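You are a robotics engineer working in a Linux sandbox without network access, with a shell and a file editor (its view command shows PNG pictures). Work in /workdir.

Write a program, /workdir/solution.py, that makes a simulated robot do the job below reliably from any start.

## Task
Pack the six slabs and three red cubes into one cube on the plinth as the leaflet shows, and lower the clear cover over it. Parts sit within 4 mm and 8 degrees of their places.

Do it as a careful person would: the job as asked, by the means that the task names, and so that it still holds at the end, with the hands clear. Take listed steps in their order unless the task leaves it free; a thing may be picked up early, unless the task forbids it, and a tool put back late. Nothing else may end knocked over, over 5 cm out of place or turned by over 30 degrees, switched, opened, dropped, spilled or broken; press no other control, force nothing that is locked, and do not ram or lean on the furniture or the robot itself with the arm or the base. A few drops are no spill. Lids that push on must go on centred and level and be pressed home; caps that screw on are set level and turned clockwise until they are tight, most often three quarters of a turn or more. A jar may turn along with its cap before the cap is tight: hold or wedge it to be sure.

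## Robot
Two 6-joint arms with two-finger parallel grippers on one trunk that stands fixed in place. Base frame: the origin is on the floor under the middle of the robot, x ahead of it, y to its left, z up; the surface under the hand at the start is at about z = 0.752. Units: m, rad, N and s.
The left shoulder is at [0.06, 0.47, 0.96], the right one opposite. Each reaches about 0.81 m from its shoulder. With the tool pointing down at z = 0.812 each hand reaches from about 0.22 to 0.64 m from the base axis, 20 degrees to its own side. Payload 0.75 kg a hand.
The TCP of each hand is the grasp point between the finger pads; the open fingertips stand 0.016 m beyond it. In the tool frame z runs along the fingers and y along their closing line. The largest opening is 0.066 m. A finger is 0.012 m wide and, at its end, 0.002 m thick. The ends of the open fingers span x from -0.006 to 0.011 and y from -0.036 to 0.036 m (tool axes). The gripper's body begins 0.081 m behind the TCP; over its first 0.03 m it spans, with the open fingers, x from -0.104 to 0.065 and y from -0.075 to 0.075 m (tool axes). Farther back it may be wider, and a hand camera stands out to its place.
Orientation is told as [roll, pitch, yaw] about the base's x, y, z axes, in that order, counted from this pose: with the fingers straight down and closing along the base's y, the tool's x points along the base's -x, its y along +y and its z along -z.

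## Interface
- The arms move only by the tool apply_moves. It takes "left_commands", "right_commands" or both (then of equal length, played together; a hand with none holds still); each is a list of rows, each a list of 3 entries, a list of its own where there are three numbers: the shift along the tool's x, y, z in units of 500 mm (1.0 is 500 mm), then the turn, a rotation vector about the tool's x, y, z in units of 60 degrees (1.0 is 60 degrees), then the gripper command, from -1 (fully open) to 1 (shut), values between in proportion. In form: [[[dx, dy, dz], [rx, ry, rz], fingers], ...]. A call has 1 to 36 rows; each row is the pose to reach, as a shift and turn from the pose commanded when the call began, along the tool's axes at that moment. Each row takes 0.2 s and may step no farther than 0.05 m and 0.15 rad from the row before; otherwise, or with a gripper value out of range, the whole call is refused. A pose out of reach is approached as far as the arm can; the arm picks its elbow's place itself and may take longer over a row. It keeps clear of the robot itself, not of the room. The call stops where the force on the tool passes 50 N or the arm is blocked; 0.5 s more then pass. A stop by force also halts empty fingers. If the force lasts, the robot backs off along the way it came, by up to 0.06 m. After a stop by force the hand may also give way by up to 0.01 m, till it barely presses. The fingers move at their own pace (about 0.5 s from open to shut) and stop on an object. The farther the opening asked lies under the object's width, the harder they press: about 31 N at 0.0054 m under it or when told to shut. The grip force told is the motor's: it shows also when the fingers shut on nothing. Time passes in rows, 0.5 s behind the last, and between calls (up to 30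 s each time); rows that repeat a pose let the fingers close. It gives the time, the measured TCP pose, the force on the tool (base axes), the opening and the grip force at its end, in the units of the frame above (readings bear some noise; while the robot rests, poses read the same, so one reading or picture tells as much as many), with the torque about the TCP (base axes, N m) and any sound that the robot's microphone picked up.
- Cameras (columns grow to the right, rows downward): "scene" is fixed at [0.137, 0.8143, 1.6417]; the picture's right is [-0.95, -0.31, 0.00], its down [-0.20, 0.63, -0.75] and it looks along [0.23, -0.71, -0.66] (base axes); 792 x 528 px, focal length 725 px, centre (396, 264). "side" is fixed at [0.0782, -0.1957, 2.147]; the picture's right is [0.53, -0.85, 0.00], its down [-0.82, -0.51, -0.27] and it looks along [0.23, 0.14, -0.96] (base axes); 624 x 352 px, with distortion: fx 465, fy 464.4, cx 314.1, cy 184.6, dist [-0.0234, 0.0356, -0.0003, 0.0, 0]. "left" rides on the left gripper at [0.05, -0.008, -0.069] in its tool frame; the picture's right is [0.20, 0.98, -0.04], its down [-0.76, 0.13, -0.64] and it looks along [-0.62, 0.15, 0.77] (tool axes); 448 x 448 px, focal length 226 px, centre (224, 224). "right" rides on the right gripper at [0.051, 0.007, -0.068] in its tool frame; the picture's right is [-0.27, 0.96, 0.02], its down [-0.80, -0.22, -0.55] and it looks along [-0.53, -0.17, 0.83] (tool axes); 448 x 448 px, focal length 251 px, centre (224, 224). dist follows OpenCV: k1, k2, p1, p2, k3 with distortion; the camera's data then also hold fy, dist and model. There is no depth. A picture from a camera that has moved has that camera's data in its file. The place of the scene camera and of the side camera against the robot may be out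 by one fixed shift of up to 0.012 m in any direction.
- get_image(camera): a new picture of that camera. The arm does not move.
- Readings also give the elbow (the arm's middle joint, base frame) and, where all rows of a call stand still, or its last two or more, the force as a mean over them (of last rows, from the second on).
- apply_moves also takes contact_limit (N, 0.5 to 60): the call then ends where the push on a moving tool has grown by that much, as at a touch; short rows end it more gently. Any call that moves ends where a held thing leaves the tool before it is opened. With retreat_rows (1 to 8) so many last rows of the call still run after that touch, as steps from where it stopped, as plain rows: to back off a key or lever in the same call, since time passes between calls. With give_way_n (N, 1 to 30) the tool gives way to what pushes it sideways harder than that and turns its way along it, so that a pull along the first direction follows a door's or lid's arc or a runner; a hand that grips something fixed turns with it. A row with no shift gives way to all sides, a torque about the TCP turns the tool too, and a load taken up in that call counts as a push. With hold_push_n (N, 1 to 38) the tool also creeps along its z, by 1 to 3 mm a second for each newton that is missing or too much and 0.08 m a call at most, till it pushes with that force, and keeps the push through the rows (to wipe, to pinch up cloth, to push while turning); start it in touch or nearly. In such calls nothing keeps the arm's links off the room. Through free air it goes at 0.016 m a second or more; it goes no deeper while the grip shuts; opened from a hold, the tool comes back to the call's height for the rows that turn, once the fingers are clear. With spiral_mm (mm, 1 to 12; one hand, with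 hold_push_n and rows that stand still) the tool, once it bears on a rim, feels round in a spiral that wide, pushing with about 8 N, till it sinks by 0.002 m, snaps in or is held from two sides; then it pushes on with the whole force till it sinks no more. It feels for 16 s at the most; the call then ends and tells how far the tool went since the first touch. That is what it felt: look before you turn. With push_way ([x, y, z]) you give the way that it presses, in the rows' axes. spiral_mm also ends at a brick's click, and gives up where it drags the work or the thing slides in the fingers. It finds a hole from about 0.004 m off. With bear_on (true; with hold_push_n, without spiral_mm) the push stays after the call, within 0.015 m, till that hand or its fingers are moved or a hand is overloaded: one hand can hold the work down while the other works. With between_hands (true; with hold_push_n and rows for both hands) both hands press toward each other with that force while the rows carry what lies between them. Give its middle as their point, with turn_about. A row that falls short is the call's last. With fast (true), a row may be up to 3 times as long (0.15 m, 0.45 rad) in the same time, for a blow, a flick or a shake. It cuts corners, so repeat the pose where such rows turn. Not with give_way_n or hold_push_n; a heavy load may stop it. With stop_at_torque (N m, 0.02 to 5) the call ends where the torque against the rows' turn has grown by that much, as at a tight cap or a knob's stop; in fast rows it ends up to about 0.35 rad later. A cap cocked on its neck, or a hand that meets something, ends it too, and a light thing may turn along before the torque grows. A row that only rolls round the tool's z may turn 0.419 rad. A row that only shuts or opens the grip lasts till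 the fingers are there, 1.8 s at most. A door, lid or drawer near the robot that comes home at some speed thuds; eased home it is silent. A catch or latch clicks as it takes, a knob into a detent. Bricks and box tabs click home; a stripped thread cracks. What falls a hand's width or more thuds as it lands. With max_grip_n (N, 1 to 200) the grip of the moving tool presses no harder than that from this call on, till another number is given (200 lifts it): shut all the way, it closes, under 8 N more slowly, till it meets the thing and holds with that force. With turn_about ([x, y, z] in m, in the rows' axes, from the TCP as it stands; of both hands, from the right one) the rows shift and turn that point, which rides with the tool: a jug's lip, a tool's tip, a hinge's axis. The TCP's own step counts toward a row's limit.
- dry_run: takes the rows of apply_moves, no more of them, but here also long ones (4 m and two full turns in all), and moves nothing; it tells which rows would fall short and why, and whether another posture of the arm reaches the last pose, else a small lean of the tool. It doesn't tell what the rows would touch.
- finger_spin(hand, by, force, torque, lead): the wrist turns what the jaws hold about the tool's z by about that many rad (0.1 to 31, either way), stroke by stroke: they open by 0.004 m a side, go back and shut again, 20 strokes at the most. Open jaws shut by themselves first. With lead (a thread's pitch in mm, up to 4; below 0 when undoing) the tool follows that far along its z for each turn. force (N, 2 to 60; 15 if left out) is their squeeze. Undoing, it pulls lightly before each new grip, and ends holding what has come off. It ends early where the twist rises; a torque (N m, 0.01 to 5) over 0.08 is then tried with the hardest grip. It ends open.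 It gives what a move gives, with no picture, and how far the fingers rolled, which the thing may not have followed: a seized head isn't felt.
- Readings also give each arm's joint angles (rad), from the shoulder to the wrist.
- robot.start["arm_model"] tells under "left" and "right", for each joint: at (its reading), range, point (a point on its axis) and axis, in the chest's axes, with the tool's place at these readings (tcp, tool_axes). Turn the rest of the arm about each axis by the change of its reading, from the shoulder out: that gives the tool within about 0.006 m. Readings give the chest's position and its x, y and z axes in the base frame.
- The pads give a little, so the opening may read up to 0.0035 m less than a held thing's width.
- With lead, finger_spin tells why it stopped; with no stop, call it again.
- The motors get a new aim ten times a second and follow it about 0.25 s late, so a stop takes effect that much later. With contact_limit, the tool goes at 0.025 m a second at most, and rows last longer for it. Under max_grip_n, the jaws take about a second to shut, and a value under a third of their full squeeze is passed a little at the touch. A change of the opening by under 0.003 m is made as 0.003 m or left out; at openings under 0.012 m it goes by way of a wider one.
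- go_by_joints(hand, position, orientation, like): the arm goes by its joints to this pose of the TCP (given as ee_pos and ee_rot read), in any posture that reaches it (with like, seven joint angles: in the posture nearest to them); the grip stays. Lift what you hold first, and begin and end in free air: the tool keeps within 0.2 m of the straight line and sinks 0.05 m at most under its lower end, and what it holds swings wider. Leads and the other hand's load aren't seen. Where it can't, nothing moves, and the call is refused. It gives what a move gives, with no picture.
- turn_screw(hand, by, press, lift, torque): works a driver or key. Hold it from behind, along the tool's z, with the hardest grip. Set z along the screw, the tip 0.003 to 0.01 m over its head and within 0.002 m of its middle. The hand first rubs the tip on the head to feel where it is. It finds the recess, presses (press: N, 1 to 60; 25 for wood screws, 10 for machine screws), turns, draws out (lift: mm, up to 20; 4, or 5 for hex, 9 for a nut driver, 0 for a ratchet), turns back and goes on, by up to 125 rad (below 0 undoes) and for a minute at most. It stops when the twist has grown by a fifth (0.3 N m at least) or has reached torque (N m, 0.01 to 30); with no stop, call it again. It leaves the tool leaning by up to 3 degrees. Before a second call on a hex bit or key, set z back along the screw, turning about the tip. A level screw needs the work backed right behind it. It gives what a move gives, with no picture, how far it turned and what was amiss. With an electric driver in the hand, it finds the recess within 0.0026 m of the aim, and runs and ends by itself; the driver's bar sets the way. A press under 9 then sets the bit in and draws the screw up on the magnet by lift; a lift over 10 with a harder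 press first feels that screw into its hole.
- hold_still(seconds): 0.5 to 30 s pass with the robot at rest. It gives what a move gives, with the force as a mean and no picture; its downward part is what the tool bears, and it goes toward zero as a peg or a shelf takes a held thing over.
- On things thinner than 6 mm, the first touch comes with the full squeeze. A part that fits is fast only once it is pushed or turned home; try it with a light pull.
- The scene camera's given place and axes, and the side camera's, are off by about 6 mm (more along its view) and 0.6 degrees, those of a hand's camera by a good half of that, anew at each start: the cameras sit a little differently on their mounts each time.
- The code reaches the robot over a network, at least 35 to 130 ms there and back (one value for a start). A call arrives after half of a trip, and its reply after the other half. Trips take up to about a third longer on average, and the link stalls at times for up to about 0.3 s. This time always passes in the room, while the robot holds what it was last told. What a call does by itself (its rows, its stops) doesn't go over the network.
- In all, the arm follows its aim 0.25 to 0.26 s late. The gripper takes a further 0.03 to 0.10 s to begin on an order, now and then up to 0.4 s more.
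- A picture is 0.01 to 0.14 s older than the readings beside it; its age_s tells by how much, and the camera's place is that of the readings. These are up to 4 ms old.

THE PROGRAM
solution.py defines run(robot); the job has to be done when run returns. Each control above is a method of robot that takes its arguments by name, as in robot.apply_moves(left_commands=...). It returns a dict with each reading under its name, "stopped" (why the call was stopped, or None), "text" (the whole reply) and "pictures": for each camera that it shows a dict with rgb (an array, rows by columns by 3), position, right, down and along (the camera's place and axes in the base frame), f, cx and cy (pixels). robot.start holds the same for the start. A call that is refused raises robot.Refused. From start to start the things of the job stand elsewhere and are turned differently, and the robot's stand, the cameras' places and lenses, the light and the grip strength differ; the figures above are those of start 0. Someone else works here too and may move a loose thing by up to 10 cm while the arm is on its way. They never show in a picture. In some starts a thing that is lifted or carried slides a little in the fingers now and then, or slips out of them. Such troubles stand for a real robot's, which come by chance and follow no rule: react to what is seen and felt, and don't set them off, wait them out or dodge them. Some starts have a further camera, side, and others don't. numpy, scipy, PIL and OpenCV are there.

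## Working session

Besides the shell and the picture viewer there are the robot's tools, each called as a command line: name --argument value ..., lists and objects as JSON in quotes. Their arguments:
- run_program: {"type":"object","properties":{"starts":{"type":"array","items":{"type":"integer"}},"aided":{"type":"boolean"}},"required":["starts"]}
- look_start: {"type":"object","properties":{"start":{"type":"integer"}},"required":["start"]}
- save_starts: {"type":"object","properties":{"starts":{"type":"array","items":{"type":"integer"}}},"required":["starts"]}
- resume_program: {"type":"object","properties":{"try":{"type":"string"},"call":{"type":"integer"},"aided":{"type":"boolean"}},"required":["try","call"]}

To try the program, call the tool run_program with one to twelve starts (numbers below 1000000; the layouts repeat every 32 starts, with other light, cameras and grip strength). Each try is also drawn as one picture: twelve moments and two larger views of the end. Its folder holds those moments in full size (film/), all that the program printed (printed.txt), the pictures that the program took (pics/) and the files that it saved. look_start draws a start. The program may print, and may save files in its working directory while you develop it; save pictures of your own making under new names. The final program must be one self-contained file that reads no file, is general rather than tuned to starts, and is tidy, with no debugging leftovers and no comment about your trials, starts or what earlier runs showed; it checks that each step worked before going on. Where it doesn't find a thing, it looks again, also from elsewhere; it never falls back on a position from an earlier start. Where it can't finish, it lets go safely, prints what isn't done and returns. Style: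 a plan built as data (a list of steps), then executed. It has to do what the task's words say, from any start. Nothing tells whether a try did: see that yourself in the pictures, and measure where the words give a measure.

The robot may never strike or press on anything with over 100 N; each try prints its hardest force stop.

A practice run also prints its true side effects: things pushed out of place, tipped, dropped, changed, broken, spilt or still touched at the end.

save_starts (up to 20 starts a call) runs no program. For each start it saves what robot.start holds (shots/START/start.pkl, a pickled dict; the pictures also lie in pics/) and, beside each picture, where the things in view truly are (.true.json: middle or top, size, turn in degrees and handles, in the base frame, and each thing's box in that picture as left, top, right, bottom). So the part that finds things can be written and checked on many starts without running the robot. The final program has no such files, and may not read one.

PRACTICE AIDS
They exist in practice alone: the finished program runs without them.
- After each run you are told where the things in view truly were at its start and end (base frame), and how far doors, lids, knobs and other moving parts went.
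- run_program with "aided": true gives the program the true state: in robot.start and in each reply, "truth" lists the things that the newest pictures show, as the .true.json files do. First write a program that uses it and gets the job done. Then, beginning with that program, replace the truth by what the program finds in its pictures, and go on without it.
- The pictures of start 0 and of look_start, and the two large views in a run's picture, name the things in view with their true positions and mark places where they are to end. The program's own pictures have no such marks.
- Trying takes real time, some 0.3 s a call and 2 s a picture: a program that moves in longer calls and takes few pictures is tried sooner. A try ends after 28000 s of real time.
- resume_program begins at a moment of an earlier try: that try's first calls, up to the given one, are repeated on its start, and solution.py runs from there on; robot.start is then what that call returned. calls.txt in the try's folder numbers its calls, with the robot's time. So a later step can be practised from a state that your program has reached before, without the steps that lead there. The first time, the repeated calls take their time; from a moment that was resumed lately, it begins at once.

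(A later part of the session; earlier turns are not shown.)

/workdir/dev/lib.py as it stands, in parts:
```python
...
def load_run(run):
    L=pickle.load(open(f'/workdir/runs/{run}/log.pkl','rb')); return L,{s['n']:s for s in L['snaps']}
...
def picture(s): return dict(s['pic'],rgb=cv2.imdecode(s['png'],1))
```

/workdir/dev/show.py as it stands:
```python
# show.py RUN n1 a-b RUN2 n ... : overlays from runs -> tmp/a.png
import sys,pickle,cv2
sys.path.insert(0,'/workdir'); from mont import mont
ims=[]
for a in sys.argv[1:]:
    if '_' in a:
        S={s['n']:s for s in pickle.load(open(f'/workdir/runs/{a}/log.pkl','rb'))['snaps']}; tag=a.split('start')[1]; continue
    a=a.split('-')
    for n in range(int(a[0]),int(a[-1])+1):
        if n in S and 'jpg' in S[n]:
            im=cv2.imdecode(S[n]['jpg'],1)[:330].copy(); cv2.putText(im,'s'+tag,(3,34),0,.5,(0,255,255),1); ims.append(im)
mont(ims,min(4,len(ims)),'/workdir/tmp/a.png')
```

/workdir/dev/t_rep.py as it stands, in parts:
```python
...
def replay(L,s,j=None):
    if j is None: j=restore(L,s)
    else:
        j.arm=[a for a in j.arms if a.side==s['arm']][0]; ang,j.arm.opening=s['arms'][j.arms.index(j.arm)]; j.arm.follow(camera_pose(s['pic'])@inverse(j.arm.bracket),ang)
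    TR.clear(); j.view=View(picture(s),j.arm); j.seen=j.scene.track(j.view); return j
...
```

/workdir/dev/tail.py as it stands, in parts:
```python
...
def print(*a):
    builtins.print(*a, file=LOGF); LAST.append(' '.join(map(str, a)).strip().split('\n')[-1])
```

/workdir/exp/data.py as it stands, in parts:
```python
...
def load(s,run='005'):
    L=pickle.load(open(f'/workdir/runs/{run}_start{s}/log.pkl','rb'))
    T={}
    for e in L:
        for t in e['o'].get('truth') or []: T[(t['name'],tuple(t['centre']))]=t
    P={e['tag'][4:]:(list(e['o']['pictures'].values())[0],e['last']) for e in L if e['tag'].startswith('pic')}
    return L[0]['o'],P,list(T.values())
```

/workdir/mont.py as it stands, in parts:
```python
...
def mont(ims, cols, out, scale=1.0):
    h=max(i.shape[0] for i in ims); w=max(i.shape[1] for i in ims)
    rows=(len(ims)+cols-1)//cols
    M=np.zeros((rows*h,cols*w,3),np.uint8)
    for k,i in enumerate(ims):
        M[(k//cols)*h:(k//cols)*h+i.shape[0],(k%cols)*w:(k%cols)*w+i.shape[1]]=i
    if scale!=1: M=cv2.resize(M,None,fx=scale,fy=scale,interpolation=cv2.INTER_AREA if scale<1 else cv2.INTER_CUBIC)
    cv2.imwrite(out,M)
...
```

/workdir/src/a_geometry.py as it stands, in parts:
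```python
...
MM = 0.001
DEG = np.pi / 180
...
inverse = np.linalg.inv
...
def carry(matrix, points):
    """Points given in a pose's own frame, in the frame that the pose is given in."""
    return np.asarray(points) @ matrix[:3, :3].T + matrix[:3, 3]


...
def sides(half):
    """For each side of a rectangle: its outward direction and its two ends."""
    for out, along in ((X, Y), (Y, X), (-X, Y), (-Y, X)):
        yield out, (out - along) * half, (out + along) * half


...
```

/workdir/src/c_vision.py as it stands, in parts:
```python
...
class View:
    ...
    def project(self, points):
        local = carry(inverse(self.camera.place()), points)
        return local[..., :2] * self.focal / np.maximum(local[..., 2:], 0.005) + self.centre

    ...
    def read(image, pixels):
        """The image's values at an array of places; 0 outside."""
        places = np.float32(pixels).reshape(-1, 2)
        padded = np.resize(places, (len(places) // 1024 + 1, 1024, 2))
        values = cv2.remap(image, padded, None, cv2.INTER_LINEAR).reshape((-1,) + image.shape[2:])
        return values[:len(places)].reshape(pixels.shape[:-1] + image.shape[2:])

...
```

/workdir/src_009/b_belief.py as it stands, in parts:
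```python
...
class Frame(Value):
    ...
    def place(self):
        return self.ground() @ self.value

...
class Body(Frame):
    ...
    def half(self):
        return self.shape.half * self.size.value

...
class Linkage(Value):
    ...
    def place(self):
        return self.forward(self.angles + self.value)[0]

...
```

View /workdir/tmp/a.png

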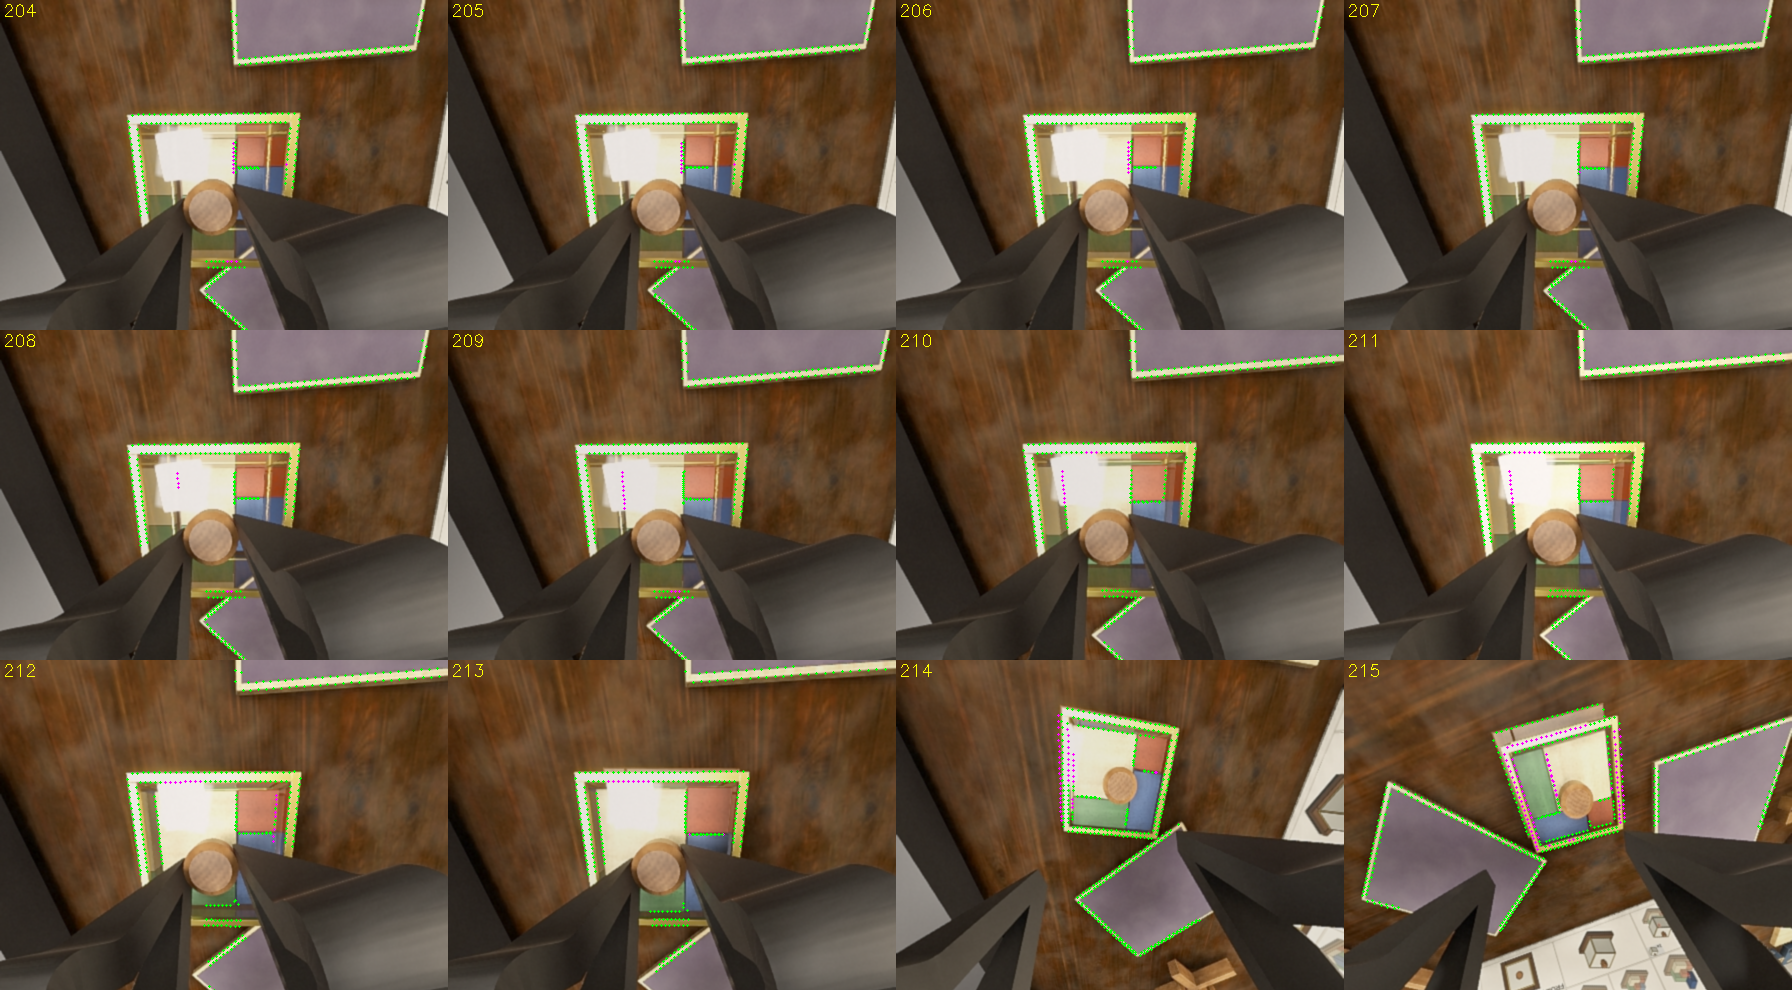

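```bash
cd /workdir/dev && grep -A12 "grip right" ../runs/009_start2/trace.txt | grep held | awk '{print $(NF-4),$(NF-3),$(NF-2),$(NF-1),$NF}' | uniq | head -20; cat > t_cz.py <<'EOF'
from t_rep import *
L,S=load_run(sys.argv[1]); ims=[]
for n in map(int,sys.argv[2:]):
    j=replay(L,S[n]); v=j.view; c=j.cover; h=c.half(); z=4
    mid=v.project(carry(c.place(),h*Z)).astype(int); x0,y0=max(0,mid[0]-105),max(0,mid[1]-100)
    im=cv2.resize(picture(S[n])['rgb'][y0:y0+190,x0:x0+210,::-1],None,fx=z,fy=z,interpolation=cv2.INTER_CUBIC)
    def dots(P,col):
        for u in v.project(P): cv2.circle(im,tuple(np.int32(((u-(x0,y0)+.5)*z-.5).round()).tolist()),1,col,-1)
    for hh,zz,col in ((h[0],1,(0,0,255)),(h[0]-4e-3,1,(0,0,255)),(h[0],-1,(255,0,0))):
        for _,a,b in sides(hh): dots(carry(c.place(),np.linspace(a,b,25)+zz*h*Z),col)
    print(n,(inverse(j.arm.tool.place())@c.place())[:2,2]/DEG,c.place()[:2,2]/DEG)
    ims.append(im)
mont(ims,2,'/workdir/tmp/a.png')
EOF
OPENBLAS_NUM_THREADS=1 python3 t_cz.py 009_start2 201 202 204 214
```

```text
[3.2 -0.6 12.8] [0.7 -0.2]
[3.6 -0.6 12.0] [0.6 -0.3]
[-13.6 -0.3 62.2] [17.9 -0.7]
201 [17.799  0.083] [0.021 0.165]
202 [17.958 -0.487] [-0.306  0.496]
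204 [17.909 -0.767] [-0.168  0.172]
214 [4.163 3.871] [-0.264 -0.417]
```

View /workdir/tmp/a.png

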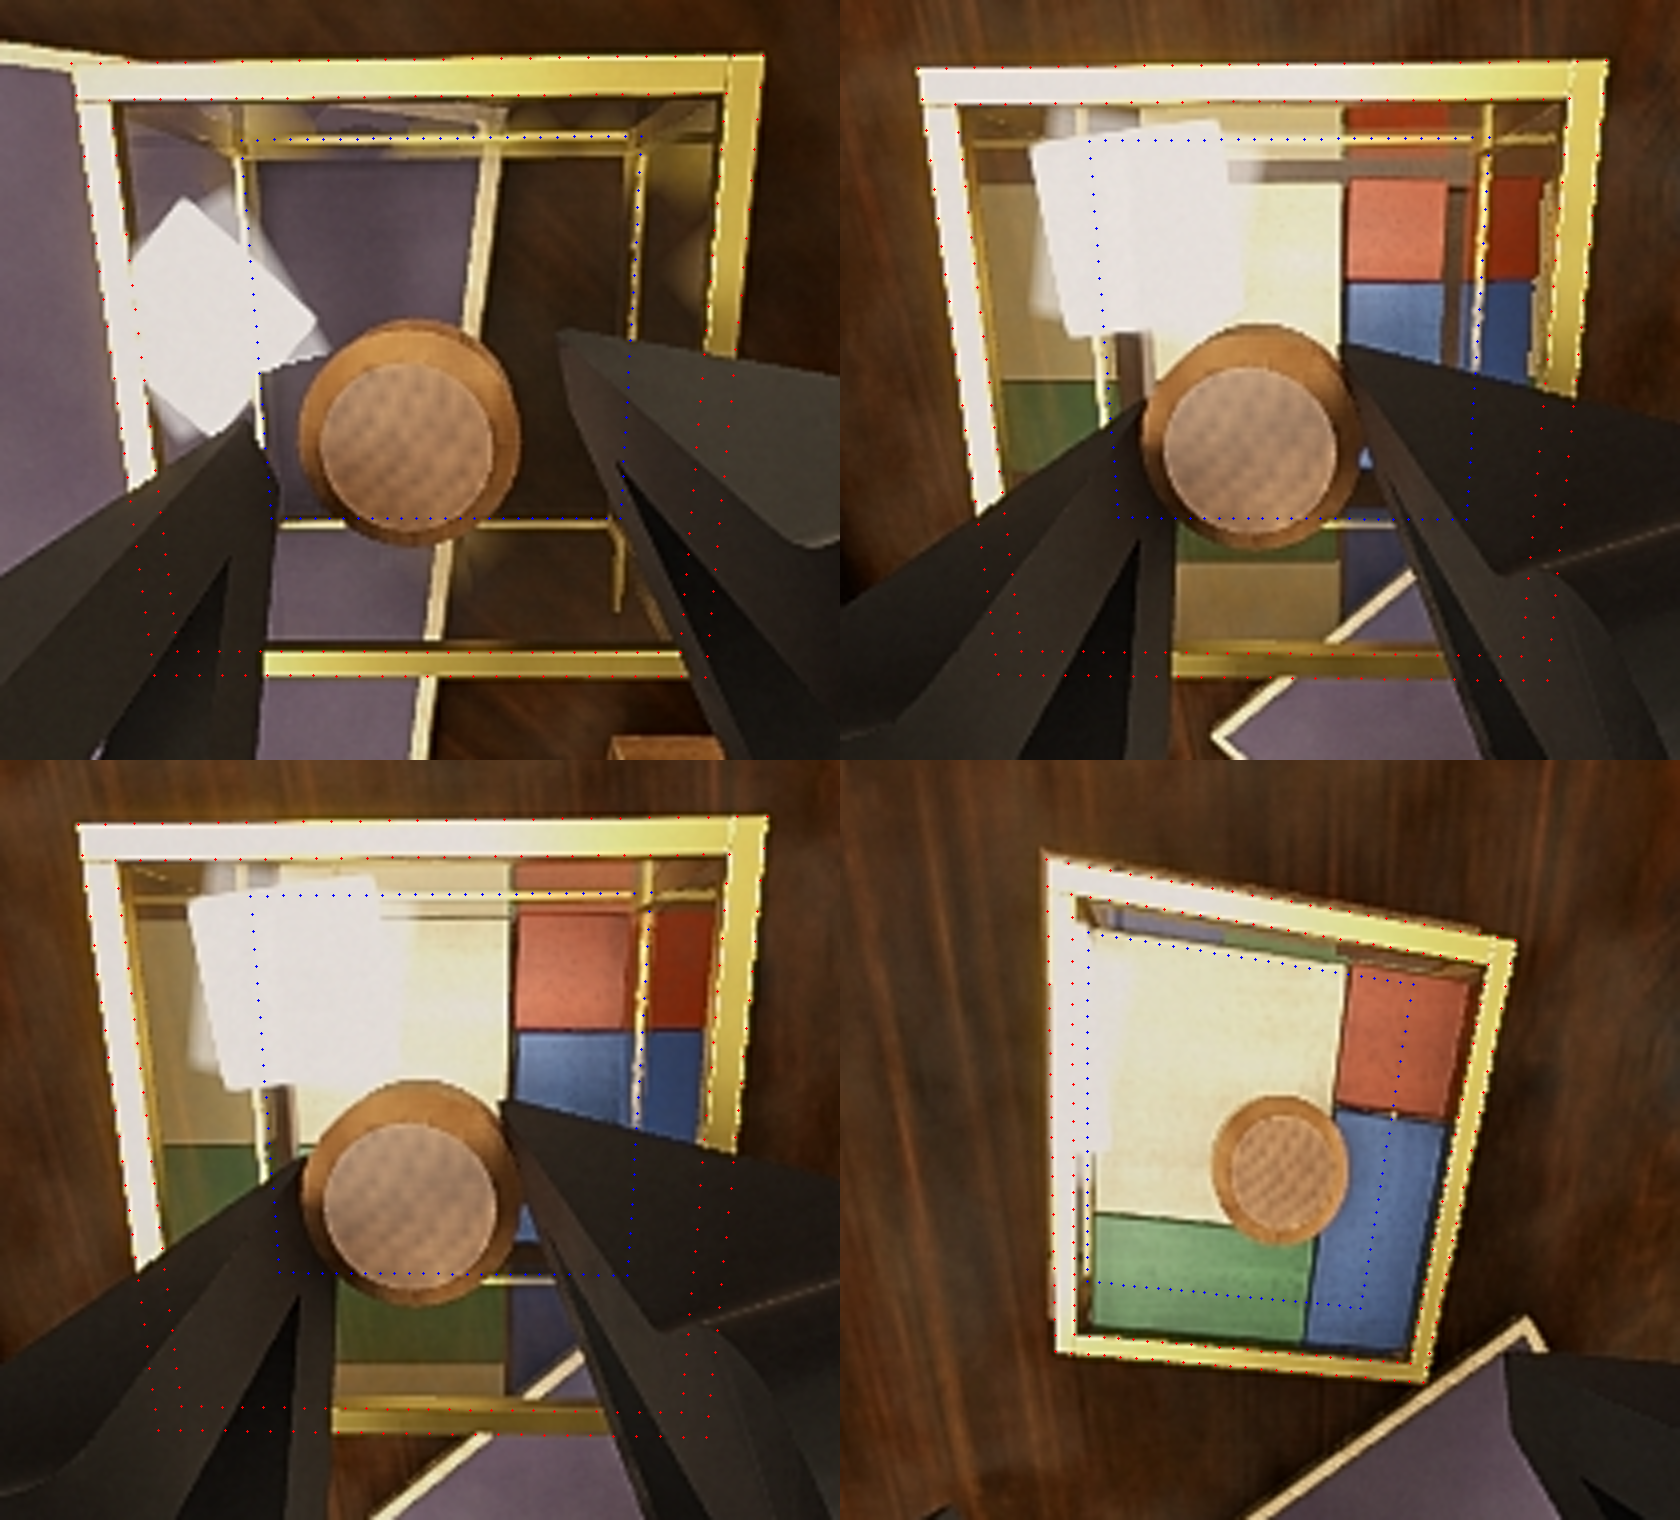

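```bash
cd /workdir/dev && cat > /tmp/p.py <<'EOF'
import sys; sys.path.insert(0,'/workdir/dev')
from t_rep import *
L,S=load_run('009_start2')
for n in (198,199,200,201,202,204):
    j=replay(L,S[n]); v=j.view; c=j.cover; h=c.half(); k=j.scene.size.value[0]; o=[]
    ds=np.arange(-3,3.01,.1)
    for out,a,b in sides(h[0]):
        P=np.linspace(a,b,40)[3:-3]+(4e-3-h[2])*Z
        px=v.project(carry(c.place(),P[:,None]+ds[:,None]*MM*out)); ok=v.read(v.free,px).min(1)>.99
        pr=v.read(v.colours,px)[ok][...,:2].mean(-1); pr=np.median(pr-pr.mean(1,keepdims=True),0); g=np.gradient(pr)
        o.append('%5.1f(%4.1f %4.1f)'%(ds[pr.argmax()],ds[g.argmax()],ds[g.argmin()]))
    print(n,*o)
EOF
OPENBLAS_NUM_THREADS=1 python3 /tmp/p.py; tail -25 ../runs/009_start5/trace.txt | head -12 | cut -c1-200; awk '/#135 /{f=1} f{print} /Setback/{if(f)exit}' ../runs/009_start5/trace.txt | cut -c1-200; sed -n '370,382p' ../runs/009_start5/calls.txt | cut -c1-300
```

```text
198  -0.7(-1.2  0.5)  -0.1(-1.0  1.2)  -0.1(-1.1  0.9)  -0.6(-1.6  0.4)
199  -0.5(-1.6  0.7)  -0.3(-1.0  0.2)   0.1(-0.8  0.7)  -0.1(-0.3  0.2)
200  -0.6(-1.0  0.4)  -0.5(-0.9  0.6)   0.0(-1.5  0.8)  -0.4(-1.1  1.6)
201  -0.4(-1.6  0.5)  -0.5(-1.4  0.3)   0.8(-1.3  0.9)  -0.6(-1.2  1.1)
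202  -1.0(-1.9 -0.4)  -0.9(-1.7  0.7)  -3.0( 0.9  1.9)   0.2(-1.2  1.6)
204  -1.3(-2.3 -0.1)  -0.4(-1.8  0.1)  -3.0( 2.2  2.4)  -0.7(-1.1  1.7)
      miss [-0.6 -0.2 0.2] [-0.2 0.0 0.3]
   #138 c367 l k13 gr6/8 pl3/9 cr9/7 cr4/5 re3/8 bo1/6 | gr6/8 pl3/9 cr9/7 re3/8 bo1/6 | AGAIN cream 0.42/0.00>0.97/3
      miss [0.9 -0.4 -1.0] [-0.0 -0.2 -0.1]
  gripped [45.1 44.4]
   #139 c371 l k13 cr7/7 | AGAIN cream 0.64/0.75>0.86/3
   #140 c373 l k13 cr6/8
      miss [-0.6 -2.6 -2.4] [-7.0 -2.7 -3.9] held [6.2 -0.6 12.4] [22.4 4.0]
   #141 c375 l k13 cr6/8
      miss [4.5 -8.5 -18.7] [-13.8 -5.0 -7.4] held [6.2 -0.7 12.3] [22.4 4.0]
Setback in 'pack the green part at cell (1, 2, 0)': row 1 steps farther than a row can; nothing moved
STEP pack the green part at cell (1, 2, 0) call 379 k 0.946
  grip left blue [302.1 2.1 785.8] lean 0 0 w [45.1 59.1] cost 0.6
   #135 c360 l k13 bl1/8 gr6/7 pl5/8 cr10/7 cr4/9 re3/9 bo2/8
   #136 c363 l k13 bl1/8 gr6/6 pl5/9 cr10/7 cr4/5 re3/8 bo1/6 | bl1/8 gr6/6 pl5/9 cr10/7 re3/8 bo1/6 | AGAIN green 0.72/0.67>0.77/5 | AGAIN cream 0.42/0.00>0.92/2
      miss [-2.1 -0.3 -1.2] [-0.1 0.1 0.1]
   #137 c365 l k13 bl1/7 gr7/7 pl5/9 cr10/7 cr4/5 re3/8 bo1/6 | bl1/7 gr7/7 pl5/9 cr10/7 re3/8 bo1/6 | AGAIN cream 0.42/0.00>0.96/2
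      miss [-0.6 -0.2 0.2] [-0.2 0.0 0.3]
   #138 c367 l k13 gr6/8 pl3/9 cr9/7 cr4/5 re3/8 bo1/6 | gr6/8 pl3/9 cr9/7 re3/8 bo1/6 | AGAIN cream 0.42/0.00>0.97/3
      miss [0.9 -0.4 -1.0] [-0.0 -0.2 -0.1]
  gripped [45.1 44.4]
   #139 c371 l k13 cr7/7 | AGAIN cream 0.64/0.75>0.86/3
   #140 c373 l k13 cr6/8
      miss [-0.6 -2.6 -2.4] [-7.0 -2.7 -3.9] held [6.2 -0.6 12.4] [22.4 4.0]
   #141 c375 l k13 cr6/8
      miss [4.5 -8.5 -18.7] [-13.8 -5.0 -7.4] held [6.2 -0.7 12.3] [22.4 4.0]
Setback in 'pack the green part at cell (1, 2, 0)': row 1 steps farther than a row can; nothing moved
370 518.8 s apply_moves
371 518.9 s get_image
372 522.2 s apply_moves
373 522.3 s get_image
374 523.9 s apply_moves
375 524.0 s get_image
376 525.2 s apply_moves
377 526.2 s apply_moves
378 527.4 s apply_moves
```

```bash
cd /workdir/dev && python3 - <<'EOF'
import pickle,numpy as np
np.set_printoptions(suppress=True,linewidth=200,precision=3)
L=pickle.load(open('/workdir/runs/009_start5/log.pkl','rb'))
for m in L['moves']:
    if m['n']>=138: print(m['n'],m['kind'],'q0',m['q0'],'c0',m['c0'],'aim',m['aim'],'q1' in m)
print(np.array(L['start']['arm_model']['left']['range']))
EOF
sed -n '376,400p' ../runs/009_start5/calls.txt; python3 show.py 009_start5 138-141
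```

```text
138 run q0 [ 1.103  0.787  1.112 -0.023  1.27  -2.343] c0 [ 1.104  0.782  1.106 -0.024  1.27  -2.342] aim [ 0.575  0.23   2.307  0.083  0.61  -2.679] True
139 run q0 [ 0.573  0.229  2.306  0.075  0.608 -2.672] c0 [ 0.577  0.227  2.308  0.085  0.607 -2.683] aim [ 0.774  0.207  2.57  -1.534  0.242 -0.932] True
140 run q0 [ 0.83   0.229  2.473 -0.957  0.406 -1.437] c0 [ 0.773  0.186  2.571 -1.537  0.238 -0.929] aim [ 0.777  0.27   2.57  -1.824  0.25  -0.635] True
141 run q0 [ 0.875  0.263  2.398 -0.772  0.577 -1.56 ] c0 [ 0.775  0.279  2.571 -1.827  0.247 -0.632] aim [ 0.875  0.158  2.389 -0.664  0.665 -1.69 ] False
141 run q0 [ 0.875  0.263  2.398 -0.772  0.577 -1.56 ] c0 [ 0.775  0.279  2.571 -1.827  0.247 -0.632] aim [ 1.099  0.712  1.12  -0.026  1.331  0.791] False
141 run q0 [ 0.875  0.263  2.398 -0.772  0.577 -1.56 ] c0 [ 0.775  0.279  2.571 -1.827  0.247 -0.632] aim [ 1.11   0.692  1.157 -0.027  1.313 -2.34 ] False
141 run q0 [ 0.875  0.263  2.398 -0.772  0.577 -1.56 ] c0 [ 0.775  0.279  2.571 -1.827  0.247 -0.632] aim [ 1.233  0.532  1.48  -0.335  0.984  1.082] False
141 run q0 [ 0.875  0.263  2.398 -0.772  0.577 -1.56 ] c0 [ 0.775  0.279  2.571 -1.827  0.247 -0.632] aim [ 1.246  0.523  1.505 -0.342  0.972 -2.039] False
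141 run q0 [ 0.875  0.263  2.398 -0.772  0.577 -1.56 ] c0 [ 0.775  0.279  2.571 -1.827  0.247 -0.632] aim [ 0.177 -0.349  2.152 -0.026  1.36   0.151] False
[[-3.054  3.054]
 [-1.815  1.222]
 [ 0.     0.   ]
 [ 0.035  3.107]
 [-3.054  3.054]
 [-1.833  2.199]
 [-3.054  3.054]]
376 525.2 s apply_moves
377 526.2 s apply_moves
378 527.4 s apply_moves
```

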